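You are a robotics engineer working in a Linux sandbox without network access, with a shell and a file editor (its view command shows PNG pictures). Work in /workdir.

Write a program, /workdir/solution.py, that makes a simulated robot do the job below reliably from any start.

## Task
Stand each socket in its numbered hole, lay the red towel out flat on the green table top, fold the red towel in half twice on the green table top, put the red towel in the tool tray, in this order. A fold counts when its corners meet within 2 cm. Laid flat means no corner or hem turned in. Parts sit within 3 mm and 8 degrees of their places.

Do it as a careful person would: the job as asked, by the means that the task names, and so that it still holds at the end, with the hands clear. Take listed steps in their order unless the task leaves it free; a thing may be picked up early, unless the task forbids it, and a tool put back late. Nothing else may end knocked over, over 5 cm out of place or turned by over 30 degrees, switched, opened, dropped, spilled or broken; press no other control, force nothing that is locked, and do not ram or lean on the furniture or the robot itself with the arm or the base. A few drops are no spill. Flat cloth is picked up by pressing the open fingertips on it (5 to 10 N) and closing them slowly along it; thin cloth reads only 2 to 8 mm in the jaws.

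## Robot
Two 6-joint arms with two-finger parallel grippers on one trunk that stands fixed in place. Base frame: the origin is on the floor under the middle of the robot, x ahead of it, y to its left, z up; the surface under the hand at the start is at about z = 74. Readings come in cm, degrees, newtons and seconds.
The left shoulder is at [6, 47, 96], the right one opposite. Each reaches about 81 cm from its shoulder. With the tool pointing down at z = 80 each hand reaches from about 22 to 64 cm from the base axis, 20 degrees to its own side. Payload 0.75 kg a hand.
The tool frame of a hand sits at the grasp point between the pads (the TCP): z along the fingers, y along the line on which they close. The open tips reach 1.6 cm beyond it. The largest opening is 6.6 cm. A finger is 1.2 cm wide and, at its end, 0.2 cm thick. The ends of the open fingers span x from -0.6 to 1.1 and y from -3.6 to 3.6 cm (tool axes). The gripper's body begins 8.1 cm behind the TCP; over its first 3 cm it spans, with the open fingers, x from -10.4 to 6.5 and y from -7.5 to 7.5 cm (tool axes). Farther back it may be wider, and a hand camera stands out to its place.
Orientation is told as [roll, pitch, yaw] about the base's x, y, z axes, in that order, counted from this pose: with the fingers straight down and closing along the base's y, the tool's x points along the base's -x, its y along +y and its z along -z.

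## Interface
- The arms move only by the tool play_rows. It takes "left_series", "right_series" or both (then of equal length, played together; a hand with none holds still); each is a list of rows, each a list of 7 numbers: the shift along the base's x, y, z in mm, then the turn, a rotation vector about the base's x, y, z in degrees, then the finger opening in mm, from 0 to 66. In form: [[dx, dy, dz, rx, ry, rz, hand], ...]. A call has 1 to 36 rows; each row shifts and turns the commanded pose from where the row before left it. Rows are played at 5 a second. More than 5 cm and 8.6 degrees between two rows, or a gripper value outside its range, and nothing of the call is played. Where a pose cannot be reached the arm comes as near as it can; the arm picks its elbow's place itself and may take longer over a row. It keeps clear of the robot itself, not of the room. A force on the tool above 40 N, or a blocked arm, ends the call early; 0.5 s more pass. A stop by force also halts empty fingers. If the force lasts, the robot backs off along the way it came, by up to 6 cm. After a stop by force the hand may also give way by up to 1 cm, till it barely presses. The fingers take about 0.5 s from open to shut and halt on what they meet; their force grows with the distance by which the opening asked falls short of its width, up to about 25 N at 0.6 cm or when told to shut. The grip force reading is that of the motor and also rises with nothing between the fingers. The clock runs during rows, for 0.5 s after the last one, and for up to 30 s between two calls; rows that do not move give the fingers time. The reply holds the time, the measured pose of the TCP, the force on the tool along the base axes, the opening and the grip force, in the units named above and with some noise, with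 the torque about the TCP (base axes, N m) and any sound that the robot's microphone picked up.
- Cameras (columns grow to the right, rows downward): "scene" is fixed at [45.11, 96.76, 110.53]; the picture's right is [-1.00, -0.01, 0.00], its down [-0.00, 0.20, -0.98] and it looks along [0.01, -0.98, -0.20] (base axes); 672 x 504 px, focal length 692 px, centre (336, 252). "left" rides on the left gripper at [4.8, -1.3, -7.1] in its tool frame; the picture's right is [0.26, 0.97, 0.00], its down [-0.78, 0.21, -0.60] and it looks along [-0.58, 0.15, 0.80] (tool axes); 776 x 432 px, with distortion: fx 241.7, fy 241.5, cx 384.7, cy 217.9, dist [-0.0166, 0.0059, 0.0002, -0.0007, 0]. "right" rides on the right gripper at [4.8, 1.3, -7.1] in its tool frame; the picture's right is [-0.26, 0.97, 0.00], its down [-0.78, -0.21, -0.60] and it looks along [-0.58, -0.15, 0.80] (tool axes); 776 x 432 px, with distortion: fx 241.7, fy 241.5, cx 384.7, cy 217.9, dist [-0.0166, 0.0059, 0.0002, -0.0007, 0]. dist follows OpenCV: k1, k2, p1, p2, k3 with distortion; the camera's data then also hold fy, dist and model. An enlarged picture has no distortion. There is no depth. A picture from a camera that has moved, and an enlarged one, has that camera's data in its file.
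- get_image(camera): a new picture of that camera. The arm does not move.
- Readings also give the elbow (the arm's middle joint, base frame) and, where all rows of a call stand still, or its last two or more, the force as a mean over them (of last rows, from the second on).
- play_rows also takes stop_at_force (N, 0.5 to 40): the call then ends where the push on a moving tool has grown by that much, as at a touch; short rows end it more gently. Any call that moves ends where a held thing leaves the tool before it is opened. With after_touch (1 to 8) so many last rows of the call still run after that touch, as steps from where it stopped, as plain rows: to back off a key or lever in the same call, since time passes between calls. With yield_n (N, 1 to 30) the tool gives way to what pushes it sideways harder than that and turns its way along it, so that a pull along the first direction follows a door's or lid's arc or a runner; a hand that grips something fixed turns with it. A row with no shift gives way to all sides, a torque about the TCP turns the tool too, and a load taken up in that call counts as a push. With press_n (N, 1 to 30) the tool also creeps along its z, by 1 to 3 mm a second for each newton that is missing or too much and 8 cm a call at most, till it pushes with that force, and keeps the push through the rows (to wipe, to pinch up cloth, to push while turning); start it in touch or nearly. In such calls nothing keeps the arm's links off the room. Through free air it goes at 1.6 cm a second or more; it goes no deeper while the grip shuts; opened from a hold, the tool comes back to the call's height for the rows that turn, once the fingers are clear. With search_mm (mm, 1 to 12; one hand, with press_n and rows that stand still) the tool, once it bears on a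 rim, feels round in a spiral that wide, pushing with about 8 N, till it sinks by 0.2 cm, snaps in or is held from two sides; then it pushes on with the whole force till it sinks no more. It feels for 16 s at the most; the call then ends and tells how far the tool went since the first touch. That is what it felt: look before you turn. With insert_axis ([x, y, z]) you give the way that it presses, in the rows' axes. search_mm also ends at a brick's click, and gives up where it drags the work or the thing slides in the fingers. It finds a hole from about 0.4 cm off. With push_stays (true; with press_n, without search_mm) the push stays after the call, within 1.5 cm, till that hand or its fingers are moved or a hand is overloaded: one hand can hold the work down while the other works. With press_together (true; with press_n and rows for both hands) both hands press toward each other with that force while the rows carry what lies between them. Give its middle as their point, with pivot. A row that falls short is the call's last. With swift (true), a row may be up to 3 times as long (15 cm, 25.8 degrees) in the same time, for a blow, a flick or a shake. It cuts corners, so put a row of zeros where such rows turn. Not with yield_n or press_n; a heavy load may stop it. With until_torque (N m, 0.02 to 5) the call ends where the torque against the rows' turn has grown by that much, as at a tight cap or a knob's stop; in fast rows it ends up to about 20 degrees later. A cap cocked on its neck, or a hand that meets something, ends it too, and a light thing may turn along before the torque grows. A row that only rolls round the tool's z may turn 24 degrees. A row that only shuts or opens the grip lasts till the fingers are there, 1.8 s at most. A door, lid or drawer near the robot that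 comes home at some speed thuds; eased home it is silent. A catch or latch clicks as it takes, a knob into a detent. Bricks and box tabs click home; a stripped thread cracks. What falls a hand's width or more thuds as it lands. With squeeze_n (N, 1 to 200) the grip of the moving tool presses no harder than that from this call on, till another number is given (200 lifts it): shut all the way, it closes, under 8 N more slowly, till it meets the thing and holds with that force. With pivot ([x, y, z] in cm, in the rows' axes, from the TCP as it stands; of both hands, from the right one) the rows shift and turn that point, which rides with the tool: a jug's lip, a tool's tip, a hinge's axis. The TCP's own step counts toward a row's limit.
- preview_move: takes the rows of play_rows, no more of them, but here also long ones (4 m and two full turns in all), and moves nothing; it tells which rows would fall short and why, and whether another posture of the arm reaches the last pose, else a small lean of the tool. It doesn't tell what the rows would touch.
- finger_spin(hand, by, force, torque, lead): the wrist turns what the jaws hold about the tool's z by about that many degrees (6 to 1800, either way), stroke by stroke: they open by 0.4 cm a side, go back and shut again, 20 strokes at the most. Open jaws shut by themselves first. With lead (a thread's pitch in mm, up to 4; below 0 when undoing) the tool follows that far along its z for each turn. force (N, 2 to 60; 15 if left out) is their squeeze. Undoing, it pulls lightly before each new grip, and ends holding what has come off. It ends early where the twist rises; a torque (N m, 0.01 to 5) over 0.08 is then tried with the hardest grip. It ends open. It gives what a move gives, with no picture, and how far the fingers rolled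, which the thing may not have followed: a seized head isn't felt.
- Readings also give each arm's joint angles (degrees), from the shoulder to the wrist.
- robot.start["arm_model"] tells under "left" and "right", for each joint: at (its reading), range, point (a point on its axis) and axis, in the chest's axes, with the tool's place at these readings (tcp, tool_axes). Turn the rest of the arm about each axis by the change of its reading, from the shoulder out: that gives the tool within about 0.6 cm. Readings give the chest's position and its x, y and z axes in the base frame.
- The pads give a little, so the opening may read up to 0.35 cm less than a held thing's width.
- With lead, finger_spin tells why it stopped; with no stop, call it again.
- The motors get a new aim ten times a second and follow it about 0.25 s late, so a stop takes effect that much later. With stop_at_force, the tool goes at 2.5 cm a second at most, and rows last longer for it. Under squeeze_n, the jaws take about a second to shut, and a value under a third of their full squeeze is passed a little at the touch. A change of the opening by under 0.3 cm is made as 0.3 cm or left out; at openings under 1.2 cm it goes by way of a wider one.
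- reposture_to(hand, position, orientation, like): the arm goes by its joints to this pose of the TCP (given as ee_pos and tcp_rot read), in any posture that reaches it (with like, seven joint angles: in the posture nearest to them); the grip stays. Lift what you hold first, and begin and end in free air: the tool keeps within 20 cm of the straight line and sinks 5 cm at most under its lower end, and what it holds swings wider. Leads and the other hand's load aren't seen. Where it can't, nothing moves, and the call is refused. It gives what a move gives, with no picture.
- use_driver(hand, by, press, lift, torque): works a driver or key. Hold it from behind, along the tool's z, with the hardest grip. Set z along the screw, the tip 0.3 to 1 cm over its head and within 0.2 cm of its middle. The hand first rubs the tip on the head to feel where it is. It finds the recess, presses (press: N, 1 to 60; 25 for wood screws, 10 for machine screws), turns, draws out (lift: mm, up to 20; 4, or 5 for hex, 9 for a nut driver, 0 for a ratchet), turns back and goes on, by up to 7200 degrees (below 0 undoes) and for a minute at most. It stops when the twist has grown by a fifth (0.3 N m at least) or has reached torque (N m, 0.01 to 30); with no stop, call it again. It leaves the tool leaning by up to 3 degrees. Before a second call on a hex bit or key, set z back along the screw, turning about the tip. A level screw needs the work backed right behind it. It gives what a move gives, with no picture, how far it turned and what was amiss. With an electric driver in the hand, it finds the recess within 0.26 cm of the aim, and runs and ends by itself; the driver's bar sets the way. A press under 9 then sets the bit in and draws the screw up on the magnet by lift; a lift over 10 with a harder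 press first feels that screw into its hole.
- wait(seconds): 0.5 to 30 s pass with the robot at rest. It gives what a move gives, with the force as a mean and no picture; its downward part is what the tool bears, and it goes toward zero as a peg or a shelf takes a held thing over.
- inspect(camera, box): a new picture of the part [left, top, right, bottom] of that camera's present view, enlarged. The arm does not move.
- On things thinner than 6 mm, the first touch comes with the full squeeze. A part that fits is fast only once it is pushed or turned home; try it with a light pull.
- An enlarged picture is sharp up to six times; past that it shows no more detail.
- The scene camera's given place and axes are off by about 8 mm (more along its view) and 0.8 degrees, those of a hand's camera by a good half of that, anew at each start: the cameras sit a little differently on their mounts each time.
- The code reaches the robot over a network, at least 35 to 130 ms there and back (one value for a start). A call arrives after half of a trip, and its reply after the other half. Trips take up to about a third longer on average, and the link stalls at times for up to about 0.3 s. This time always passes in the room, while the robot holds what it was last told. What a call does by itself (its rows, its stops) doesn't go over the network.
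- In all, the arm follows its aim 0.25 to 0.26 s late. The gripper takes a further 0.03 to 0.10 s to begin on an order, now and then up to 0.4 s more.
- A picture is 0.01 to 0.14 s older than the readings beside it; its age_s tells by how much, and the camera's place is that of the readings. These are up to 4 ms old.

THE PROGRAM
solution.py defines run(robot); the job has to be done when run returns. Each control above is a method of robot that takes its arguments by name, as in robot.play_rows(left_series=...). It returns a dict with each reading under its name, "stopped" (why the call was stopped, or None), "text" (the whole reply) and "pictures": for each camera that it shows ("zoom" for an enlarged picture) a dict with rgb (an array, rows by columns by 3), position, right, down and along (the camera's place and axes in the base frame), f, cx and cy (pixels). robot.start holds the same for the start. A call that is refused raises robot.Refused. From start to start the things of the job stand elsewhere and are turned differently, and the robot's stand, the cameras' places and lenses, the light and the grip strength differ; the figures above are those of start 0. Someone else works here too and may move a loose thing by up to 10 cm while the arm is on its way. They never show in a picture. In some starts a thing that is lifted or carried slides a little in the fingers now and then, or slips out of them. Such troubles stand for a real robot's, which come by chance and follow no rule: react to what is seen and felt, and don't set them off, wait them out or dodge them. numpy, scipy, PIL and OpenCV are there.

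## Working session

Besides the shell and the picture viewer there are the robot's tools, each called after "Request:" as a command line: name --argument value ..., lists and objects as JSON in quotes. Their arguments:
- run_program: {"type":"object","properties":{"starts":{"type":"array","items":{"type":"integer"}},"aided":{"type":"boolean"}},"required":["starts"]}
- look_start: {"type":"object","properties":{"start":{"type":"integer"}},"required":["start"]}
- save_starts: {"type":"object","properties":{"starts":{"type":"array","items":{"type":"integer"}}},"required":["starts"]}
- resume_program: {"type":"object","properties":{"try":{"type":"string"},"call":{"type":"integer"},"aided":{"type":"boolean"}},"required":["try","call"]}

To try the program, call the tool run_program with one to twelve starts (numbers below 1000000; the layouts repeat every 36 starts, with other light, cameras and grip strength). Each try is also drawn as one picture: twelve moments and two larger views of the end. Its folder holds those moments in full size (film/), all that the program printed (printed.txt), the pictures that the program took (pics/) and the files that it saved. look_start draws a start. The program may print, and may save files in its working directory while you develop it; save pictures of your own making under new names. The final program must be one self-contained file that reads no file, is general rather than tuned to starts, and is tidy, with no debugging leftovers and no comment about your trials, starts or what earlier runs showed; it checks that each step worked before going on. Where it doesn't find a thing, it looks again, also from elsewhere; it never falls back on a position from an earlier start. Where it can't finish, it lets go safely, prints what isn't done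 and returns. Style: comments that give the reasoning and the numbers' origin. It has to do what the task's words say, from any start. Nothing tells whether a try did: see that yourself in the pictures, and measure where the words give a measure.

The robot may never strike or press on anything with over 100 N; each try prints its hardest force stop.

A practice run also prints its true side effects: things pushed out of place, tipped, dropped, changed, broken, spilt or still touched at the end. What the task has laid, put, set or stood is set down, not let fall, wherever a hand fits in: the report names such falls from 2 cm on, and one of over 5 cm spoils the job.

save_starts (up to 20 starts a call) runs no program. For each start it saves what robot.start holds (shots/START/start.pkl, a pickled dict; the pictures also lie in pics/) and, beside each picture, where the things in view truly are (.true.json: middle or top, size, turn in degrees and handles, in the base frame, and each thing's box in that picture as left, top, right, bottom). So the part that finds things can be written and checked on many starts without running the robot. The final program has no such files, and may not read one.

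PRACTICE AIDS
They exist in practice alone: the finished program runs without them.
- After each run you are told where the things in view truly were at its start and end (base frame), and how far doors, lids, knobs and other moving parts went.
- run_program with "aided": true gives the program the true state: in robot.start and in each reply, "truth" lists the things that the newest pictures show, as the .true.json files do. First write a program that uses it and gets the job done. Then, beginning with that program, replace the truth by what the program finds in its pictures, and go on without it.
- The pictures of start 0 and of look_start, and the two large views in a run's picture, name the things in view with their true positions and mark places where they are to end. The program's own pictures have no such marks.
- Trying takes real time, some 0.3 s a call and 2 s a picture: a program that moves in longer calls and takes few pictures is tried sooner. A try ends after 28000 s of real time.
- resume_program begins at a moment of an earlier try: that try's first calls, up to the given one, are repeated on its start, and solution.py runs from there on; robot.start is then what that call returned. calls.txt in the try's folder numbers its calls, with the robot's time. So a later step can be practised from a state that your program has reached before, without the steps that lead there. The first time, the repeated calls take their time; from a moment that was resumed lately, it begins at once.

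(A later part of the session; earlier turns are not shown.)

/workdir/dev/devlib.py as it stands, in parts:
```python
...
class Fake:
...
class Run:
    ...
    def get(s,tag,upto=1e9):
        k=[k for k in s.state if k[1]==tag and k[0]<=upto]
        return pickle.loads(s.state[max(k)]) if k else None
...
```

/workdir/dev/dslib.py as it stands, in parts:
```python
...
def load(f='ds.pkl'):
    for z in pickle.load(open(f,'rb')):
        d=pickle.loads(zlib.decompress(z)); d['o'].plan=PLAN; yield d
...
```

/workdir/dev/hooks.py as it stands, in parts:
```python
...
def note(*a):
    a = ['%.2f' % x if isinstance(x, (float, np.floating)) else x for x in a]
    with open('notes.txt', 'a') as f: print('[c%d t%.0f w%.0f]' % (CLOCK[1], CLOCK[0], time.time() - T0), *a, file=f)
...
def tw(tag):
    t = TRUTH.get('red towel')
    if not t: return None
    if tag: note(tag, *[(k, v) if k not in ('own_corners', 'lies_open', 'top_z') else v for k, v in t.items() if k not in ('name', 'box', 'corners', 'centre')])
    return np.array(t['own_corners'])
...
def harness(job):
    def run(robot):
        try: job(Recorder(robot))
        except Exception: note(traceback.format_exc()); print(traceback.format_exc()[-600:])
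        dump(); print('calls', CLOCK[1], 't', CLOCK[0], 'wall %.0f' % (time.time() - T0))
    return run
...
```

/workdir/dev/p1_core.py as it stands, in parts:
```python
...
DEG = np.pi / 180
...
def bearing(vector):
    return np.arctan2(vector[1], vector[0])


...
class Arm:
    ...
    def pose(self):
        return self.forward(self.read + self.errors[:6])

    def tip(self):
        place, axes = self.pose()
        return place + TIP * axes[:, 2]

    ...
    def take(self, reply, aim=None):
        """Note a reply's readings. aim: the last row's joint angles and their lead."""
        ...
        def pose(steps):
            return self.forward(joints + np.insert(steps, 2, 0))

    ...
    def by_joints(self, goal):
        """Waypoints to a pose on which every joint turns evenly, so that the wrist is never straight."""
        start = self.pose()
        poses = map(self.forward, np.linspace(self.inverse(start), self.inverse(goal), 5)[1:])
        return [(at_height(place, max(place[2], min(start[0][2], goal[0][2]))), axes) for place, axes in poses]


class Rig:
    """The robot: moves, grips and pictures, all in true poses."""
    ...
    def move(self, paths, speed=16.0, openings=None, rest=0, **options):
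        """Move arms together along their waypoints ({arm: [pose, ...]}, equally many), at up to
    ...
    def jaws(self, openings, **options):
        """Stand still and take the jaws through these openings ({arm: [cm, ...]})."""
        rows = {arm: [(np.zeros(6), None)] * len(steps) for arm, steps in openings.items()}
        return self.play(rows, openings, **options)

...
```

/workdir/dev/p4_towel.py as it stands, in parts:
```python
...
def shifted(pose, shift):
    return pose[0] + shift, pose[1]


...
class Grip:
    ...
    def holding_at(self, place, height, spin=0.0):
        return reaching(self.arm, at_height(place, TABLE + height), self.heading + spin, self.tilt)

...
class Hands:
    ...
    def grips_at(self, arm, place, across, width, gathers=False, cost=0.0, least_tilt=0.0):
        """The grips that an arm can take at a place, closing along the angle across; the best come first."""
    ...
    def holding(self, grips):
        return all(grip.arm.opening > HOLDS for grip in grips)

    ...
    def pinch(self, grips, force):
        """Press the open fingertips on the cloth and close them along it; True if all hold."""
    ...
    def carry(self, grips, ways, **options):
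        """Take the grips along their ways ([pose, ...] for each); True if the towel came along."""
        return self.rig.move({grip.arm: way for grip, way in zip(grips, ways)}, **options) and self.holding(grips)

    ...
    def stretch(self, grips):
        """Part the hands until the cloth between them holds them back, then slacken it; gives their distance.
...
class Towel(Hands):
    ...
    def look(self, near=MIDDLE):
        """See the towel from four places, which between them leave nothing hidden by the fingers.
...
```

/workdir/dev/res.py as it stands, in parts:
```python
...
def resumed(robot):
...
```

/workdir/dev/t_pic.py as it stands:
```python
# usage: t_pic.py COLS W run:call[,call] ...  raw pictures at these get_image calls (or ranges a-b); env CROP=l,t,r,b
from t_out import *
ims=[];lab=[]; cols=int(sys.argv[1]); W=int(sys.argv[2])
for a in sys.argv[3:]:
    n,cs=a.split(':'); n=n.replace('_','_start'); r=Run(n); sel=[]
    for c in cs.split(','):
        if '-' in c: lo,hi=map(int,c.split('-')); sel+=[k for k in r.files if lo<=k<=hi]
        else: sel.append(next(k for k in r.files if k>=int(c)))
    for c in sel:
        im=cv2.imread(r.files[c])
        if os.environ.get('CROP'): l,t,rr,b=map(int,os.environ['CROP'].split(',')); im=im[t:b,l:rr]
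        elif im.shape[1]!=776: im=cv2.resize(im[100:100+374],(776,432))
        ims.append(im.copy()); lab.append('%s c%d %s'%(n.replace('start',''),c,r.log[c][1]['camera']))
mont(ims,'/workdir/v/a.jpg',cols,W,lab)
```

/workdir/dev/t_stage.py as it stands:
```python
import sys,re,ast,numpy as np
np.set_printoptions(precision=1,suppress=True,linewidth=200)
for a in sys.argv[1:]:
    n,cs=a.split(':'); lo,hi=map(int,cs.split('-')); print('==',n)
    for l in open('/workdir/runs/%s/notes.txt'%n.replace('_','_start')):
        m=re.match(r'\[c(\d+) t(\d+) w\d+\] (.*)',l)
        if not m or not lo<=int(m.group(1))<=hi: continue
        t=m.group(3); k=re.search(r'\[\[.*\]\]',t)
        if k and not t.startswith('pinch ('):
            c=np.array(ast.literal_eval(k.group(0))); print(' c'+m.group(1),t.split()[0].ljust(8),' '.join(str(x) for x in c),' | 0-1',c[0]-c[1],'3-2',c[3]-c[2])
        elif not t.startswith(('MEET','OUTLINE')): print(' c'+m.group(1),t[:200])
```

```bash
cd /workdir/dev && python3 t_pic.py 3 640 028_113:246,251,258,262,271,282 028_119:411,416,423,427,437,448 028_108:240-256 | tail -3; grep -n "FOLD2" -A8 ../runs/028_start108/notes.txt ../runs/028_start110/notes.txt ../runs/028_start115/notes.txt ../runs/028_start117/notes.txt ../runs/028_start112/notes.txt -h | cut -c1-200
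```

```text
143:[c251 t372 w817] FOLD2 True [ 42.6 -26.8] [43.01 12.93]
144-[c258 t384 w838] pinch ('right', 0, 0, 0.2, 0.16, 33.0) 4.00 [(0.16, 33.0)]
145-[c258 t384 w838] pinched 76.70 [[37.3, -24.6, 75.9], [37.6, -25.0, 74.2], [36.1, 13.4, 74.3], [35.3, 12.9, 74.6]] 0.47
146-[c263 t393 w871] BITE 1.54 tip [ 42.49 -28.42  76.12] seen [43.36  9.81] was [43.01 12.93]
147-[c263 t393 w871] dragged 77.80 [[35.8, -29.1, 75.6], [36.2, -29.3, 74.1], [36.4, 10.2, 74.3], [35.6, 9.7, 74.6]] 0.51
148-[c265 t401 w897] ARC [43.26  8.04 75.39] [43.33  8.27] 21.97
149-[c265 t401 w897] down 77.60 [[37.1, 8.0, 77.0], [36.4, -9.8, 75.1], [35.8, 10.3, 74.3], [35.0, 9.7, 74.6]] 0.29
150-[c268 t404 w908] left 77.30 [[37.0, 7.4, 76.3], [36.4, -10.0, 75.0], [35.7, 10.1, 74.3], [35.0, 9.5, 74.6]] 0.29
151-[c275 t413 w921] OUTLINE area 333 middle [42.88 -1.26] [15.1  15.78] [25.09 19.61] 1.10 None
--
178:[c303 t448 w1107] FOLD2 True [ 37.11 -26.87] [37.02 12.73]
179-[c311 t460 w1130] pinch ('right', 0, 0, 0.2, 0.17, 33.2) 4.00 [(0.2, 11.4), (0.17, 33.2)]
180-[c311 t460 w1130] pinched 76.80 [[31.7, -24.9, 75.0], [32.7, -24.8, 74.1], [31.1, 13.1, 74.1], [30.3, 12.6, 74.1]] 0.48
181-[c316 t470 w1163] BITE 1.64 tip [ 36.61 -28.61  75.8 ] seen [37.48  9.39] was [37.02 12.73]
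182-[c316 t470 w1163] dragged 77.00 [[30.1, -29.3, 75.3], [30.6, -29.3, 74.1], [31.4, 9.9, 74.1], [30.5, 9.4, 74.1]] 0.49
183-[c318 t478 w1192] ARC [37.64  7.68 75.89] [37.45  7.74] 12.53
184-[c318 t478 w1192] down 77.20 [[31.3, 9.6, 75.1], [33.9, -8.0, 74.2], [31.3, 10.7, 74.1], [30.4, 10.4, 74.1]] 0.30
185-[c321 t481 w1203] left 77.10 [[31.4, 10.0, 74.9], [33.9, -8.0, 74.2], [31.3, 10.7, 74.1], [30.4, 10.5, 74.1]] 0.30
186-[c328 t489 w1218] OUTLINE area 335 middle [37.04 -0.7 ] [14.9  16.28] [24.69 18.87] 0.98 None
--
219:[c336 t499 w1227] FOLD2 True [ 37.66 -26.56] [37.5  12.67]
220-[c344 t511 w1254] pinch ('right', 0, 0, 0.3, 0.23, 24.7) 4.00 [(0.3, 2.7), (0.23, 24.7)]
221-[c344 t511 w1254] pinched 78.10 [[32.8, -25.5, 74.1], [33.5, -25.5, 74.1], [30.6, 12.8, 74.3], [30.3, 12.8, 74.7]] 0.47
222-[c349 t520 w1294] BITE 3.00 tip [ 37.4  -28.4   76.08] seen [38.91  7.89] was [37.5  12.67]
223-[c349 t520 w1294] dragged 79.40 [[31.8, -30.5, 76.0], [32.6, -31.1, 74.8], [31.4, 8.1, 74.4], [31.2, 8.1, 74.7]] 0.48
224-[c351 t527 w1327] ARC [38.66  4.9  75.53] [38.79  4.89] 7.51
225-[c351 t527 w1327] down 79.10 [[31.8, 4.4, 76.5], [33.4, 5.9, 76.1], [30.3, 8.8, 74.4], [30.0, 8.9, 74.7]] 0.26
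226-[c354 t531 w1341] left 77.50 [[31.9, 9.4, 75.7], [33.0, 6.8, 74.7], [30.3, 8.9, 74.4], [30.0, 8.9, 74.7]] 0.26
227-[c361 t540 w1356] OUTLINE area 290 middle [38.58 -0.02] [14.85 14.76] [19.97 19.39] 0.28 2
--
209:[c339 t524 w1324] FOLD2 True [ 37.27 -26.62] [36.99 12.67]
210-[c347 t537 w1352] pinch ('right', 0, 0, 0.86, 0.25, 23.2) 4.00 [(0.59, 4.8), (0.25, 23.2)]
211-[c347 t537 w1352] pinched 77.20 [[30.3, 12.8, 74.1], [30.0, 12.7, 74.4], [32.5, -24.7, 77.0], [33.9, -24.1, 75.3]] 0.46
212-[c352 t546 w1393] BITE 2.68 tip [ 36.9  -28.49  75.69] seen [37.32  8.22] was [36.99 12.67]
213-[c352 t546 w1393] dragged 78.90 [[29.9, 8.2, 74.1], [29.6, 8.1, 74.4], [31.8, -29.7, 78.9], [32.1, -29.5, 75.9]] 0.49
214-[c354 t554 w1427] ARC [37.29  5.42 75.59] [37.29  5.54] 7.15
215-[c354 t554 w1427] down 78.80 [[29.6, 8.8, 74.1], [29.3, 8.6, 74.4], [33.2, 2.8, 78.8], [34.8, 2.9, 76.8]] 0.26
216-[c357 t557 w1440] left 77.50 [[29.6, 8.8, 74.1], [29.3, 8.7, 74.4], [30.8, 9.3, 74.3], [32.3, 6.5, 74.8]] 0.26
217-[c364 t565 w1454] OUTLINE area 292 middle [37.02 -0.69] [14.85 14.82] [20.17 19.41] 0.54 2
--
201:[c312 t445 w1054] FOLD2 True [ 37.2 -26.2] [37.16 13.34]
202-[c319 t455 w1074] pinch ('right', 0, 0, 0.35, 0.21, 32.4) 4.00 [(0.21, 32.4)]
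203-[c319 t455 w1074] pinched 77.00 [[30.6, -25.2, 76.3], [31.3, -25.4, 76.3], [30.4, 12.9, 74.1], [30.1, 12.6, 74.3]] 0.47
204-[c324 t464 w1108] BITE 2.42 tip [ 36.93 -27.9   75.81] seen [37.44  9.29] was [37.16 13.34]
205-[c324 t464 w1108] dragged 77.50 [[29.4, -29.1, 77.3], [30.0, -29.5, 77.3], [30.4, 8.9, 74.1], [30.0, 8.6, 74.3]] 0.49
206-[c326 t472 w1139] ARC [37.43  6.98 75.74] [37.41  6.87] 10.02
207-[c326 t472 w1139] down 78.80 [[30.6, 8.1, 76.5], [31.5, 7.5, 77.4], [30.4, 10.1, 74.1], [30.1, 10.0, 74.5]] 0.26
208-[c329 t475 w1151] left 77.50 [[30.5, 9.2, 74.4], [31.6, 8.4, 74.8], [30.3, 10.0, 74.1], [30.0, 9.9, 74.2]] 0.26
209-[c336 t483 w1163] OUTLINE area 289 middle [37.05  0.57] [14.68 14.77] [19.66 19.67] 0.33 2
```

View /workdir/v/a.jpg

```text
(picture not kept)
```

```bash
cd /workdir/dev
cat > t_bite.py <<'E'
# details of edge bites: python3 t_bite.py '028_*' FOLD2|STOW
import sys,glob,os,re
from devlib import *
import p1_core as C
np.set_printoptions(precision=2,suppress=True,linewidth=220)
for p in sorted(glob.glob('/workdir/runs/'+sys.argv[1])):
    L=open(p+'/notes.txt').read().split('\n'); idx=[i for i,l in enumerate(L) if sys.argv[2]+' True' in l][:int(os.environ.get('N',1))]
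    if not idx: continue
    log=pickle.load(open(p+'/log.pkl','rb')); state=pickle.load(open(p+'/state.pkl','rb'))
    st=pickle.loads([v for k,v in state.items() if k[1]=='start'][0]); rig=C.Rig(Fake(st))
    for a,x in zip(rig.arms,pickle.loads([v for k,v in state.items() if k[1]=='errors'][-1])): a.errors=x
    for i in idx:
        c0=int(re.match(r'\[c(\d+)',L[i]).group(1)); ks=sorted(k for k in state if k[1]=='gripright' and k[0]>c0)
        if not ks: continue
        g=pickle.loads(state[ks[0]]); print(os.path.basename(p),'place',g['place'],'before',g['before'][np.argsort(g['before'][:,1])[:2]].ravel(), 'bite',[l.split()[4] for l in L[i:i+6] if 'BITE' in l])
        for c in range(g['call']-1,ks[0][0]+1):
            r=log[c][2]
            if 'right_ee_pos' not in r: continue
            rig.right.take(r); pl,ax=rig.right.pose(); o=rig.right.opening
            t=[pl+ax@[0,s*o/2,1.6] for s in(-1,1)]; t.sort(key=lambda q:q[1])
            print('   c',c,'outer',t[0]-[0,0,74],'inner',t[1]-[0,0,74],'roll %.1f'%(np.degrees(np.arcsin(abs(ax[2,1])))),'pitch %.1f'%np.degrees(ax[0,2]),'open %.2f'%o,'F',np.array(r['right_wrist_force']))
E
python3 t_bite.py '028_*' FOLD2
```

```text
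028_start108 place [ 42.62 -25.2 ] before [ 35.2 -26.4  74.3  35.5 -26.3  74.1] bite ['1.54']
   c 255 outer [ 42.56 -27.62   1.35] inner [ 42.63 -22.86   1.96] roll 7.3 pitch 0.1 open 4.80 F [1.8 0.3 1.5]
   c 256 outer [ 42.42 -27.62   0.03] inner [ 42.46 -22.82   0.63] roll 7.1 pitch -0.3 open 4.84 F [-7.  -4.2  7.9]
   c 257 outer [ 42.7  -22.81   0.26] inner [ 42.7  -22.61   0.29] roll 7.2 pitch 0.5 open 0.20 F [-6.8 -3.4  7. ]
   c 258 outer [ 42.63 -22.77   0.56] inner [ 42.63 -22.61   0.58] roll 7.2 pitch 0.2 open 0.16 F [-0.8 -0.3 -3.4]
028_start109 place [ 37.39 -24.86] before [ 30.7 -26.5  74.2  30.9 -26.2  74.1] bite ['1.63']
   c 401 outer [ 37.38 -27.31   1.27] inner [ 37.4  -22.55   1.86] roll 7.0 pitch 0.1 open 4.79 F [-4.7 -2.1  2.2]
   c 402 outer [ 37.31 -27.24   0.1 ] inner [ 37.34 -22.44   0.71] roll 7.2 pitch -0.3 open 4.84 F [-7.9 -5.8 11.8]
   c 403 outer [ 37.94 -22.76   0.38] inner [ 37.94 -22.03   0.48] roll 7.7 pitch 0.4 open 0.73 F [-4.6 -4.8 10.9]
   c 404 outer [ 37.9  -22.47   0.83] inner [ 37.9  -22.02   0.89] roll 7.7 pitch 0.5 open 0.45 F [-1.  -0.1 -1.8]
   c 405 outer [ 37.9  -22.32   0.9 ] inner [ 37.9  -22.1    0.93] roll 7.7 pitch 0.4 open 0.22 F [-2.  -1.5 -3.3]
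028_start110 place [ 37.11 -25.27] before [ 30.7 -26.4  74.1  30.2 -26.   74.3] bite ['1.64']
   c 307 outer [ 37.11 -27.63   1.19] inner [ 37.1  -22.87   1.77] roll 6.9 pitch -0.0 open 4.79 F [1.1 0.3 2.2]
   c 308 outer [ 37.01 -27.64   0.05] inner [ 36.99 -22.85   0.64] roll 7.0 pitch -0.1 open 4.82 F [-0.5 -1.6 11.5]
   c 309 outer [ 37.63 -22.62   0.26] inner [ 37.63 -22.42   0.29] roll 7.5 pitch 0.7 open 0.20 F [-3.6 -4.6 10.2]
   c 310 outer [ 37.73 -22.54   0.77] inner [ 37.73 -22.34   0.8 ] roll 7.7 pitch 1.0 open 0.20 F [ 3.   1.5 -4.3]
   c 311 outer [ 37.64 -22.38   0.87] inner [ 37.64 -22.21   0.89] roll 7.9 pitch 0.9 open 0.17 F [ 3.4  2.1 -3.5]
028_start111 place [ 37.36 -25.22] before [ 31.  -26.6  74.9  31.2 -26.   74.1] bite ['1.86']
   c 298 outer [ 37.35 -27.65   1.21] inner [ 37.41 -22.89   1.8 ] roll 7.0 pitch -0.1 open 4.80 F [-4.4 -2.4  1.5]
   c 299 outer [ 37.24 -27.75  -0.01] inner [ 37.28 -22.97   0.58] roll 7.0 pitch -0.2 open 4.82 F [ 1.6 -1.   9.7]
   c 300 outer [ 37.83 -23.08   0.36] inner [ 37.84 -22.33   0.45] roll 7.4 pitch 0.6 open 0.75 F [-2.6 -3.7  9.9]
   c 301 outer [ 37.85 -22.85   0.73] inner [ 37.85 -22.37   0.8 ] roll 7.5 pitch 0.7 open 0.48 F [-0.2  0.3 -1.8]
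   c 302 outer [ 37.85 -22.68   0.88] inner [ 37.85 -22.46   0.91] roll 7.4 pitch 0.7 open 0.22 F [-1.6 -2.3 -2.1]
028_start112 place [ 37.2 -24.6] before [ 30.1 -26.9  74.1  29.6 -26.3  74.2] bite ['2.42']
   c 316 outer [ 37.18 -27.1    1.13] inner [ 37.19 -22.34   1.73] roll 7.3 pitch 0.1 open 4.80 F [0.8 0.4 2.5]
   c 317 outer [ 37.17 -27.03   0.11] inner [ 37.18 -22.24   0.7 ] roll 7.0 pitch -0.2 open 4.83 F [-7.1 -5.6  7.2]
   c 318 outer [ 37.57 -22.23   0.39] inner [ 37.57 -21.88   0.43] roll 7.4 pitch 0.4 open 0.35 F [-1.2 -3.3 12. ]
   c 319 outer [ 37.48 -22.02   0.81] inner [ 37.48 -21.81   0.83] roll 7.3 pitch 0.3 open 0.21 F [ 2.3  0.8 -2.1]
028_start113 place [ 37.69 -24.78] before [ 30.4 -26.6  74.3  30.7 -26.6  74.1] bite ['1.49']
   c 246 outer [ 37.66 -27.14   1.17] inner [ 37.68 -22.43   1.77] roll 7.3 pitch 0.1 open 4.75 F [1.  1.2 2.4]
   c 247 outer [ 37.67 -27.2    0.11] inner [ 37.66 -22.45   0.69] roll 6.9 pitch -0.3 open 4.79 F [-5.6 -4.4  7.3]
   c 248 outer [ 38.15 -22.78   0.41] inner [ 38.15 -22.03   0.5 ] roll 7.2 pitch 0.6 open 0.76 F [-3.5 -5.1 10.8]
   c 249 outer [ 38.33 -22.32   0.94] inner [ 38.33 -22.04   0.98] roll 7.7 pitch 1.1 open 0.29 F [ 2.2  1.8 -1.2]
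   c 250 outer [ 38.19 -22.36   0.95] inner [ 38.19 -22.11   0.99] roll 7.5 pitch 0.8 open 0.25 F [ 1.7  1.6 -0.6]
028_start115 place [ 37.66 -24.96] before [ 30.8 -26.8  74.1  30.4 -26.5  74.1] bite ['3.00']
   c 340 outer [ 37.58 -27.36   1.11] inner [ 37.56 -22.61   1.72] roll 7.2 pitch 0.0 open 4.79 F [1.4 1.3 2.2]
   c 341 outer [ 37.6  -27.42   0.04] inner [ 37.6  -22.63   0.63] roll 7.0 pitch -0.4 open 4.83 F [-9.  -4.4  7.1]
   c 342 outer [ 37.78 -22.88   0.21] inner [ 37.78 -22.58   0.24] roll 7.0 pitch -0.2 open 0.30 F [-5.6 -4.6  5.1]
   c 343 outer [ 37.86 -22.64   0.58] inner [ 37.86 -22.34   0.62] roll 7.2 pitch 0.3 open 0.30 F [ 3.1  1.5 -3. ]
   c 344 outer [ 37.88 -22.56   0.68] inner [ 37.88 -22.33   0.71] roll 7.3 pitch 0.5 open 0.23 F [ 2.6  1.2 -3.1]
028_start117 place [ 37.25 -25.02] before [ 30.8 -26.6  74.8  30.3 -26.6  75.2] bite ['2.68']
   c 343 outer [ 37.36 -27.33   1.25] inner [ 37.33 -22.56   1.85] roll 7.2 pitch 0.1 open 4.81 F [-2.3 -2.7  2.4]
   c 344 outer [ 37.03 -27.55   0.09] inner [ 37.01 -22.78   0.65] roll 6.7 pitch -0.3 open 4.81 F [ 0.8 -2.1 14.2]
   c 345 outer [ 37.49 -23.04   0.23] inner [ 37.49 -22.19   0.34] roll 7.3 pitch 0.2 open 0.86 F [-2.9 -5.4  8. ]
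   c 346 outer [ 37.38 -22.75   0.65] inner [ 37.38 -22.17   0.72] roll 7.2 pitch 0.0 open 0.59 F [ 3.1  2.3 -3.1]
   c 347 outer [ 37.45 -22.41   0.86] inner [ 37.44 -22.16   0.89] roll 7.6 pitch 0.3 open 0.25 F [ 0.4  0.3 -2.5]
028_start119 place [ 36.89 -25.07] before [ 29.9 -27.   74.2  30.4 -26.5  74.1] bite ['1.49']
   c 411 outer [ 36.93 -27.41   1.27] inner [ 37.01 -22.63   1.87] roll 7.1 pitch -0.1 open 4.81 F [-4.  -2.3  2. ]
   c 412 outer [ 36.73 -27.6    0.02] inner [ 36.79 -22.82   0.6 ] roll 7.0 pitch -0.0 open 4.81 F [ 1.2  0.  13.1]
   c 413 outer [ 37.18 -23.     0.28] inner [ 37.19 -22.23   0.38] roll 7.2 pitch 0.6 open 0.78 F [-4.2 -3.8 10.5]
   c 414 outer [ 37.32 -22.7    0.8 ] inner [ 37.32 -22.26   0.86] roll 7.5 pitch 0.9 open 0.44 F [-0.1 -1.1 -0.8]
   c 415 outer [ 37.39 -22.4    1.16] inner [ 37.39 -22.14   1.19] roll 7.8 pitch 1.2 open 0.26 F [1.4 2.1 0.6]
```

```bash
cd /workdir/dev && CROP=180,0,620,260 python3 t_pic.py 4 470 028_108:258,265 028_110:311,318 028_112:319,326 028_115:344,351 028_117:347,354 028_109:405,412 028_111:302,309 028_113:250,257
```

```text
(no output)
```

View /workdir/v/a.jpg

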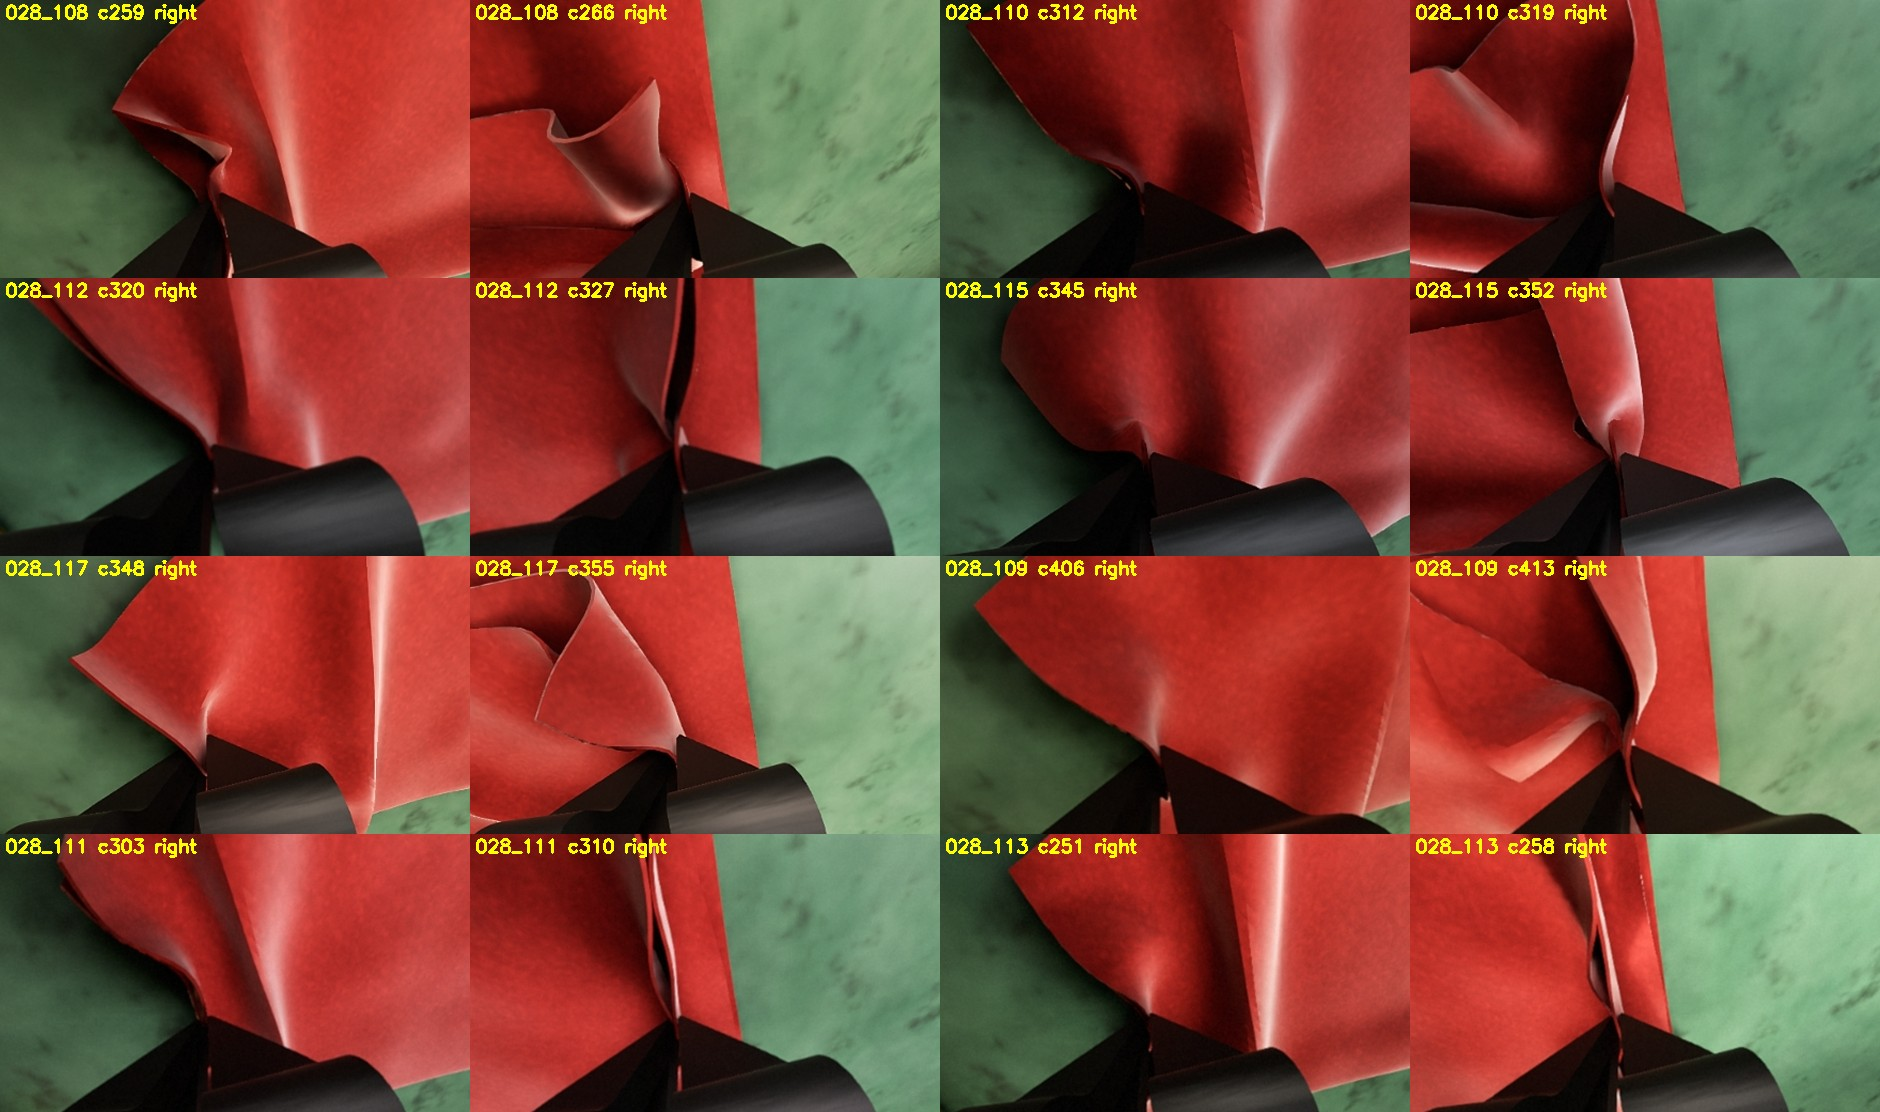

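```bash
cd /workdir/dev && cat e20.py mkres.py; python3 mkres.py 020_start49:113; cut -c1-300 res.py | head -30
```

```text
from p4_towel import *  # dev
from hooks import *  # dev

class Bite(Grip):
    roll = 0.0
    def pose(self, height, gathered=0.0):
        inward = at_height(unit(self.gather), 0)
        axes = turn(self.roll * np.cross(inward, UP)) @ hand_axes(self.heading, self.tilt)
        return tipped(at_height(self.place + gathered * self.gather, TABLE + height + np.sin(self.roll) * self.width / 2), axes)

class T(Towel):
    def shot(self, left=True):
        self.rig.robot.get_image(camera='scene')
        if left: self.rig.look(self.rig.left)

    def slide_jaws(self, grips, openings):
        shares = np.abs(np.subtract(openings, grips[0].arm.asked)) / grips[0].width
        self.rig.play({grip.arm: grip.arm.rows([shifted(grip.arm.pose(), share * at_height(grip.gather, -np.sin(grip.roll) * grip.width / 2)) for share in shares])
                       for grip in grips}, {grip.arm: openings for grip in grips})

    def arc(self, inner, outer, force, roll):
        rig, outline, arm = self.rig, self.outline, self.rig.right
        edge, normal = outline.side(np.array([0, -1]))
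        other, forward = outline.side(np.array([0, 1]))
        width = inner + outer
        g = self.grips_at(arm, edge - (inner - width / 2) * normal, bearing(-normal), width, True)[0]
        grip = Bite(arm, g.place, g.heading, g.tilt, g.width, g.gather); grip.roll = roll * DEG
        grips = [grip]
        note('ARC', inner, outer, roll, edge, other, grip.pose(0)[1][:, 1])
        self.hover(grips, outline)
        self.pinch(grips, force)
        rig.look(arm)
        rig.go(rig.left, *rig.left.by_joints(looking(rig.left, (30, 22, 92), 5, -25)), speed=20)
        start = arm.tip()[:2] + [0, -8]
        self.carry(grips, [[grip.holding_at(arm.tip(), 2.0), grip.holding_at(start, 2.0)]], speed=6)
        self.shot(False)
        c = tw('dragged'); other = other + [0, c[:, 1].max() + 0.1 - other[1] - 0.3]
        end = other - inner * forward
        r = norm(end - start) / 2
        way = [grip.holding_at(start + s * (end - start), h) for s, h in ((0.02, 2.5), (0.25, 0.55 * r), (0.5, 0.85 * r))]
        self.carry(grips, [way], speed=8)
        tw('up'); self.shot()
        way = [grip.holding_at(start + s * (end - start), h) for s, h in ((0.75, 0.55 * r), (0.97, 3.2), (1, 2.0))]
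        self.carry(grips, [way], speed=7, rest=1)
        note('tip', arm.tip(), end); tw('down'); self.shot(); rig.look(arm)
        rig.jaws({arm: [2.0, 4.0, 6.5, 6.5]})
        tw('opened'); self.shot(False); rig.look(arm)
        rig.go(arm, shifted(arm.pose(), 4 * UP), speed=5)
        self.lift_off(grips)
        self.shot()

def job(robot):
    rig = resumed(robot)
    t = T(rig, np.array([38.6, -46.9, 1.62]), np.array([75, -45, 0, 76.6, 0, 0]))
    t.look()
    t.arc(4.0, 0.8, 4.0, 7)
    t.look(0)
    meet('fold2')

run = harness(job)
"""usage: mkres.py RUN:CALL ...  -> res.py, with what a resumed program needs of the earlier try."""
from devlib import *
import sys, base64, p1_core as C
out={}
for a in sys.argv[1:]:
    n,c=a.split(':'); c=int(c); r=Run(n)
    base=r.get('resumed') or {}
    off=base.get('call',0)
    st=pickle.loads([v for k,v in r.state.items() if k[1]=='start'][0])
    rig=C.Rig(Fake(st)); last=None
    for name,k,rep in r.log[:c-off+1]:
        if 'left_ee_pos' in rep:
            last=rep
            for arm in rig.arms: arm.take(rep)
    e=r.get('errors')
    txt=open(r.d+'/notes.txt').read()
    wall,front=[float(x) for x in [l for l in txt.splitlines() if '] wall' in l][0].split()[-2:]]
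    small=dict(st); small['pictures']={c_:dict(p,rgb=p['rgb'][::8,::8].copy()) for c_,p in st['pictures'].items()}; small.pop('truth',None); small.pop('text',None)
    extra={t:r.get(t,c-off) for t in ('tray',)}
    assert r.log[c-off][0]=='play_rows', r.log[c-off][0]
    out[tuple(np.round(last['left_ee_pos'][:2]+last['right_ee_pos'][:2],1))+(round(last['t']),)]=dict(start=small,errors=e,wall=wall,front=front,call=c,name=n,balance=[a.balance for a in rig.arms],truth=r.truth[c-off],**extra)
    print(a,last['t'],r.truth[c-off]['red towel']['own_corners'])
open('res.py','w').write('''
import base64, zlib
RESUME = pickle.loads(zlib.decompress(base64.b64decode(%r)))
def resumed(robot):
    now = robot.start
    key = min(RESUME, key=lambda k: abs(k[4] - now['t']) + norm(np.array(k[:4]) - (now['left_ee_pos'][:2] + now['right_ee_pos'][:2])))
    s = RESUME[key]; robot.start = s['start']; keep('start', s['start']); keep('errors', s['errors']); keep('resumed', dict(call=s['call']))
    for k, v in s['truth'].items(): TRUTH.setdefault(k, v)
    rig = Rig(robot); rig.wall, rig.front = s['wall'], s['front']; note('RESUMED', s['name'], s['call']); note('wall', rig.wall, rig.front)
    for arm, e, b in zip(rig.arms, s['errors'], s['balance']):
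        arm.errors, arm.balance = e, b; arm.read = np.array(now[arm.name + '_joint angles'])[MOVING_JOINTS] * DEG * arm.signs; arm.take(now)
        arm.asked = 0.0 if arm.opening < 1.5 else arm.opening
    rig.saved = s
    return rig
'''%base64.b64encode(__import__('zlib').compress(pickle.dumps(out))).decode())
020_start49:113 184.3 [[29.4, -22.8, 74.4], [29.6, -22.6, 74.1], [30.0, 16.9, 74.1], [29.7, 16.2, 74.1]]

import base64, zlib
RESUME = pickle.loads(zlib.decompress(base64.b64decode('eJyMvAV0W4mWJZpiSEGY4ziJnThmZltmWWa2YyZZkklmZpJlyZIsi5nJAltm5pgSOwxV9aree79/d8/vmZ5eM9O9Zq35s94/Sqpev57u/qu1bqmuri6dffbZZx8pcs+nzJ4Xp94/Ohl25EvVjVU1rc4FJfg6tHNVY2UDrqiurqiVQf68vqSosqiOMc4gf/Z+H/h/aUNrDdqy5eMyXwZxmMBIYdjFfkL+KJCRkJAQ8yd4vH+KPdXA
def resumed(robot):
    now = robot.start
    key = min(RESUME, key=lambda k: abs(k[4] - now['t']) + norm(np.array(k[:4]) - (now['left_ee_pos'][:2] + now['right_ee_pos'][:2])))
    s = RESUME[key]; robot.start = s['start']; keep('start', s['start']); keep('errors', s['errors']); keep('resumed', dict(call=s['call']))
    for k, v in s['truth'].items(): TRUTH.setdefault(k, v)
    rig = Rig(robot); rig.wall, rig.front = s['wall'], s['front']; note('RESUMED', s['name'], s['call']); note('wall', rig.wall, rig.front)
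    for arm, e, b in zip(rig.arms, s['errors'], s['balance']):
        arm.errors, arm.balance = e, b; arm.read = np.array(now[arm.name + '_joint angles'])[MOVING_JOINTS] * DEG * arm.signs; arm.take(now)
        arm.asked = 0.0 if arm.opening < 1.5 else arm.opening
    rig.saved = s
    return rig
```

```bash
cd /workdir/dev && cat > e23.py <<'E'
from p4_towel import *  # dev
from hooks import *  # dev
rng = np.random.default_rng(int(time.time()))

class T(Towel):
    def bites(self, inner, roll, force, outer=0.8):
        rig = self.rig
        c = tw(None); grips = []
        for arm in rig.arms:
            two = c[np.argsort(-arm.side * c[:, 1])[:2]]
            edge = np.array([c[:, 0].min() + 7.2 + rng.uniform(-1, 1), self.mid + arm.side * 19.65 + rng.uniform(-0.2, 0.2)])
            normal = np.array([0.0, arm.side]); width = inner + outer
            g = self.grips_at(arm, edge - (width / 2 - outer) * normal, bearing(-normal), width, True)[0]
            g.roll = roll * DEG; grips.append(g)
        rig.move({g.arm: g.arm.by_joints(g.holding_at(g.place, 6)) for g in grips}, speed=20, openings={g.arm: g.width for g in grips})
        self.pinch(grips, force)
        first = [(g.log['shut'], g.arm.opening, g.arm.squeeze) for g in grips]
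        both = self.holding(grips)
        self.carry(grips, [[g.holding_at(g.arm.tip(), 2.0)] for g in grips], speed=6)
        if both:
            self.stretch(grips)
        else:
            for g in grips:
                if self.holding([g]): self.carry([g], [[g.holding_at(g.arm.tip()[:2] + [0, g.arm.side * 5], 2.0)]], speed=6)
        c = tw('taut'); mid = TRUTH['red towel']['centre'][1]
        bite = [19.65 - abs(g.arm.tip()[1] - mid) - 0.5 * both for g in grips]
        rig.move({g.arm: [g.holding_at(g.arm.tip()[:2] - [0, g.arm.side * 3], 9.0)] for g in grips}, speed=8, rest=1)
        for g in grips: rig.look(g.arm)
        c = tw('up')
        for g, f, b in zip(grips, first, bite):
            two = c[np.argsort(-g.arm.side * c[:, 1])[:2]]
            line = 'RESULT inner %.1f roll %d force %.0f %s shut %.2f open %.2f/%.0fN bite %.2f corners-tip %s' % (inner, roll, force, g.arm.name, *f, b, np.round((two - g.arm.tip()) * [1, g.arm.side, 1], 1).tolist())
            note(line); print(line)
        rig.move({g.arm: [g.holding_at(g.arm.tip()[:2] + [0, g.arm.side * 3], 1.6)] for g in grips}, speed=8)
        rig.jaws({g.arm: [2.0, 4.0] for g in grips})
        rig.move({g.arm: [shifted(g.arm.pose(), [0, 3 * g.arm.side, 0]), shifted(g.arm.pose(), [0, 3 * g.arm.side, 4])] for g in grips}, speed=6)
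        c = tw('left'); self.mid = TRUTH['red towel']['centre'][1]; print('after', c.tolist())

def job(robot):
    rig = resumed(robot)
    t = T(rig, np.array([38.6, -46.9, 1.62]), np.array([75, -45, 0, 76.6, 0, 0]))
    t.mid = TRUTH['red towel']['centre'][1]
    for v in VARIANTS: t.bites(*v)

run = harness(job)
E
cat > rb.sh <<'E'
#!/bin/bash
# rb.sh eNN.py 'python line'  : resume build with an extra line
cd /workdir/dev; echo "$2" > var.py; ./build.sh p1_core.py p2_vision.py p3_sockets.py p4_towel.py hooks.py res.py var.py $1
E
chmod +x rb.sh; ./rb.sh e23.py 'VARIANTS=[(3.0,10,4),(3.0,10,4)]'
```

```text
2390 lines
```

Request:
resume_program --try "020_start49" --call 113 --aided true

```text
start 49: the program ran to its end; ended at 235 s after 37 calls; force stops 0; side effects: none; picture: runs/029_start49/film.png
truly, at the start (base frame, cm): socket block middle [76.6, -41.0, 75.3], turned 9.0 degrees; thirteen millimetre socket middle [44.3, -53.6, 76.3], turned -88.0 degrees; seventeen millimetre socket middle [33.3, -38.5, 76.3], turned -88.0 degrees; nineteen millimetre socket middle [39.0, -46.3, 76.3], turned -88.0 degrees; twenty-two millimetre socket middle [33.8, -54.0, 76.3], turned -88.0 degrees; twenty-seven millimetre socket middle [43.8, -38.6, 76.3], turned -88.0 degrees; red towel middle [46.5, -21.3, 75.4], its own corners [[40.6, -19.1, 74.1], [40.0, -32.1, 77.6], [51.5, -35.0, 74.1], [58.9, -11.7, 74.1]], 38% lying open; green table top top [60.0, 7.7, 74.0], turned 90.0 degrees; tray top [39.0, -46.8, 74.4], turned -88.0 degrees; tool tray middle [39.0, -46.8, 75.1], turned -88.0 degrees
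truly, at the end (base frame, cm): socket block middle [76.6, -41.0, 75.3], turned 9.0 degrees; thirteen millimetre socket middle [44.3, -53.6, 76.3], turned -88.0 degrees; seventeen millimetre socket middle [33.3, -38.5, 76.3], turned -88.0 degrees; nineteen millimetre socket middle [39.0, -46.3, 76.3], turned -88.0 degrees; twenty-two millimetre socket middle [33.8, -54.0, 76.3], turned -88.0 degrees; twenty-seven millimetre socket middle [43.8, -38.6, 76.3], turned -88.0 degrees; red towel middle [36.5, -4.6, 74.2], its own corners [[29.9, -24.1, 74.3], [29.9, -24.5, 74.1], [29.5, 15.0, 74.1], [30.0, 14.8, 74.3]], 52% lying open; green table top top [60.0, 7.7, 74.0], turned 90.0 degrees; tray top [39.0, -46.8, 74.4], turned -88.0 degrees; tool tray middle [39.0, -46.8, 75.1], turned -88.0 degrees; folded blue t-shirt middle [45.8, 60.3, 76.9], turned -89.0 degrees
RESULT inner 3.0 roll 10 force 4 left shut 0.80 open 0.24/23N bite -0.07 corners-tip [[-7.6, 3.1, -9.0], [-6.4, 1.2, -2.0]]
RESULT inner 3.0 roll 10 force 4 right shut 0.80 open 0.28/23N bite 0.53 corners-tip [[-5.7, 2.2, -2.4], [-6.1, 1.7, -2.0]]
after [[29.8, -23.6, 74.3], [29.7, -23.9, 74.1], [29.4, 15.1, 74.1], [29.9, 15.2, 74.3]]
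RESULT inner 3.0 roll 10 force 4 left shut 0.76 open 0.24/23N bite 0.81 corners-tip [[-6.7, 0.4, -0.0], [-7.5, 0.4, -0.7]]
RESULT inner 3.0 roll 10 force 4 right shut 0.32 open 0.24/23N bite 0.90 corners-tip [[-5.8, 0.7, 1.1], [-6.0, 0.1, 1.3]]
after [[29.9, -24.1, 74.3], [29.9, -24.5, 74.1], [29.5, 15.0, 74.1], [30.0, 14.8, 74.3]]
calls 37 t 235.2 wall 161
```

```bash
cd /workdir/dev; python3 t_pic.py 2 776 029_49:1-40; python3 t_stage.py 029_49:0-40 | cut -c1-170
```

```text
== 029_49
 c0 RESUMED 020_start49 113
 c0 wall -64.25 24.00
 c7 pinch ('left', 0, 0, 0.8, 0.24, 22.7) ('right', 0, 0, 0.8, 0.28, 23.1) 4 [(0.46, 2.2), (0.24, 22.7)] [(0.32, 22.9)]
 c7 pinched  [ 30.7 -22.1  75.3] [ 30.9 -22.1  74.7] [31.4 15.8 74.5] [30.8 15.2 74.3]  | 0-1 [-0.2  0.   0.6] 3-2 [-0.6 -0.6 -0.2]
 c13 taut     [ 30.1 -23.   74.5] [ 30.2 -23.4  74.2] [30.  16.2 74.1] [29.9 15.8 74.1]  | 0-1 [-0.1  0.4  0.3] 3-2 [-0.1 -0.4  0. ]
 c16 up       [ 30.7 -21.2  81. ] [ 31.1 -21.7  80.6] [29.5 15.9 74.1] [30.7 14.  81.1]  | 0-1 [-0.4  0.5  0.4] 3-2 [ 1.2 -1.9  7. ]Traceback (most recent call last):
  File "/workdir/dev/t_stage.py", line 10, in <module>
    c=np.array(ast.literal_eval(k.group(0))); print(' c'+m.group(1),t.split()[0].ljust(8),' '.join(str(x) for x in c),' | 0-1',c[0]-c[1],'3-2',c[3]-c[2])
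                                                                                                                                               ~^^^
IndexError: index 3 is out of bounds for axis 0 with size 2
```

View /workdir/v/a.jpg

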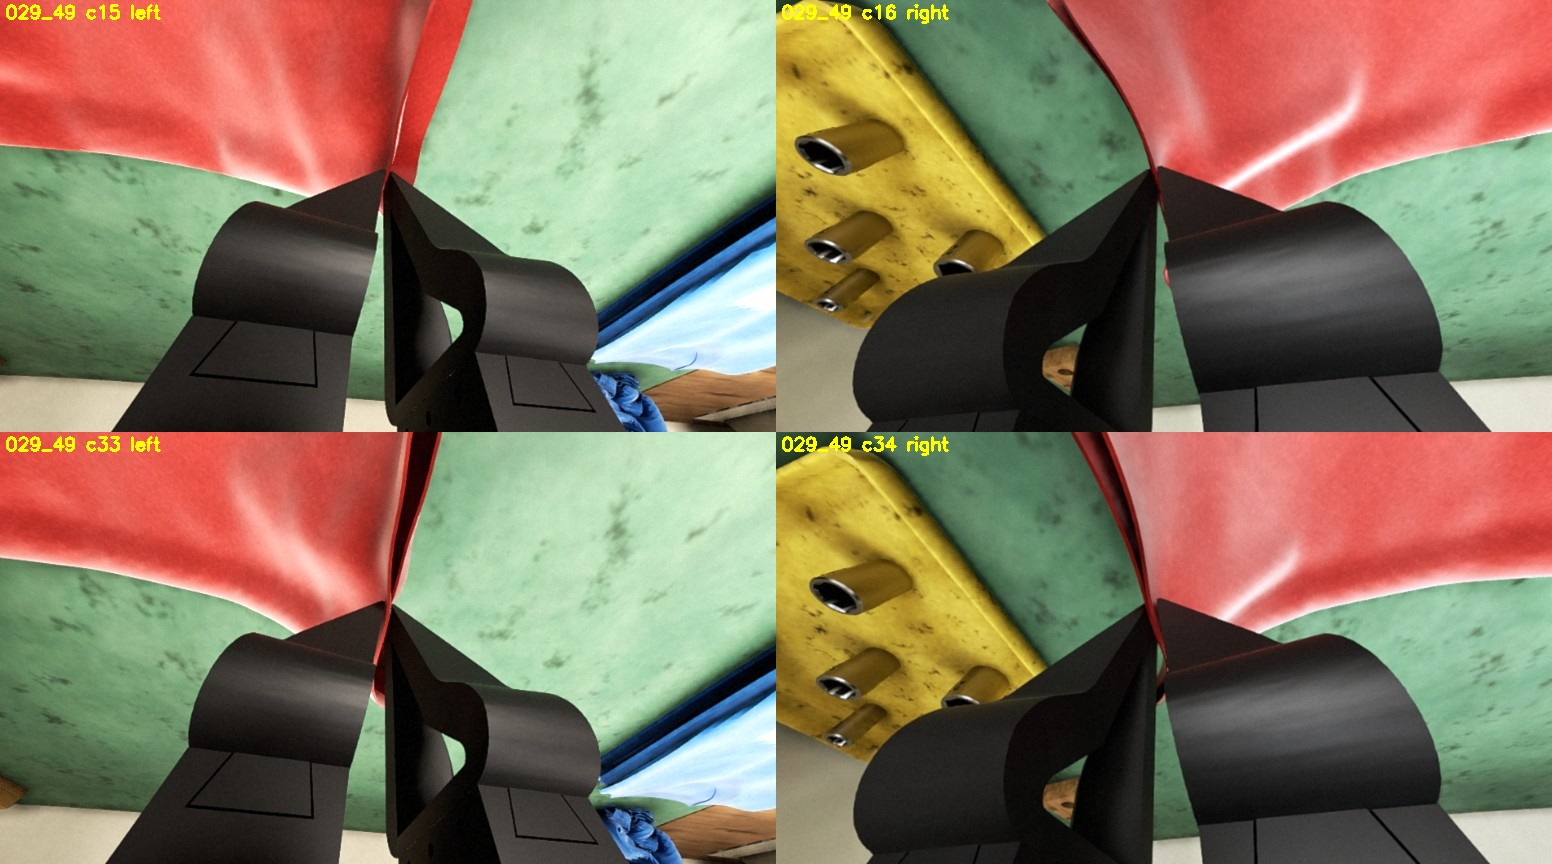

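```bash
cd /workdir/dev && ./rb.sh e23.py 'VARIANTS=[(3.6,10,4),(3.6,10,4)]'
```

```text
2390 lines
```

Request:
resume_program --try "020_start49" --call 113 --aided true

```text
start 49: the program ran to its end; ended at 235 s after 37 calls; force stops 0; side effects: none; picture: runs/030_start49/film.png
truly, at the start (base frame, cm): socket block middle [76.6, -41.0, 75.3], turned 9.0 degrees; thirteen millimetre socket middle [44.3, -53.6, 76.3], turned -88.0 degrees; seventeen millimetre socket middle [33.3, -38.5, 76.3], turned -88.0 degrees; nineteen millimetre socket middle [39.0, -46.3, 76.3], turned -88.0 degrees; twenty-two millimetre socket middle [33.8, -54.0, 76.3], turned -88.0 degrees; twenty-seven millimetre socket middle [43.8, -38.6, 76.3], turned -88.0 degrees; red towel middle [46.5, -21.3, 75.4], its own corners [[40.6, -19.1, 74.1], [40.0, -32.1, 77.6], [51.5, -35.0, 74.1], [58.9, -11.7, 74.1]], 38% lying open; green table top top [60.0, 7.7, 74.0], turned 90.0 degrees; tray top [39.0, -46.8, 74.4], turned -88.0 degrees; tool tray middle [39.0, -46.8, 75.1], turned -88.0 degrees
truly, at the end (base frame, cm): socket block middle [76.6, -41.0, 75.3], turned 9.0 degrees; thirteen millimetre socket middle [44.3, -53.6, 76.3], turned -88.0 degrees; seventeen millimetre socket middle [33.3, -38.5, 76.3], turned -88.0 degrees; nineteen millimetre socket middle [39.0, -46.3, 76.3], turned -88.0 degrees; twenty-two millimetre socket middle [33.8, -54.0, 76.3], turned -88.0 degrees; twenty-seven millimetre socket middle [43.8, -38.6, 76.3], turned -88.0 degrees; red towel middle [36.3, -4.2, 74.2], its own corners [[29.7, -23.6, 74.2], [29.7, -24.0, 74.1], [29.9, 15.5, 74.1], [30.0, 15.4, 74.3]], 52% lying open; green table top top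 [60.0, 7.7, 74.0], turned 90.0 degrees; tray top [39.0, -46.8, 74.4], turned -88.0 degrees; tool tray middle [39.0, -46.8, 75.1], turned -88.0 degrees; folded blue t-shirt middle [45.8, 60.3, 76.9], turned -89.0 degrees; folded blue t-shirt middle [47.5, 60.8, 74.9], turned -91.0 degrees
RESULT inner 3.6 roll 10 force 4 left shut 0.78 open 0.30/22N bite 0.34 corners-tip [[-8.2, 3.7, -9.0], [-7.5, 0.2, -0.5]]
RESULT inner 3.6 roll 10 force 4 right shut 0.78 open 0.28/23N bite 0.57 corners-tip [[-5.8, 1.7, -1.3], [-6.2, 1.0, -0.9]]
after [[29.7, -23.4, 74.2], [29.8, -23.8, 74.1], [29.6, 15.2, 74.1], [30.0, 15.3, 74.3]]
RESULT inner 3.6 roll 10 force 4 left shut 0.24 open 0.24/23N bite 0.74 corners-tip [[-6.7, 1.7, -0.6], [-6.5, 0.1, 0.8]]
RESULT inner 3.6 roll 10 force 4 right shut 0.80 open 0.24/23N bite 0.85 corners-tip [[-6.0, 1.2, -0.2], [-6.3, -0.1, 0.4]]
after [[29.7, -23.6, 74.2], [29.7, -24.0, 74.1], [29.9, 15.5, 74.1], [30.0, 15.4, 74.3]]
calls 37 t 234.7 wall 158
```

```bash
cd /workdir/dev && ./rb.sh e23.py 'VARIANTS=[(3.2,15,4),(3.2,15,4)]'
```

```text
2390 lines
```

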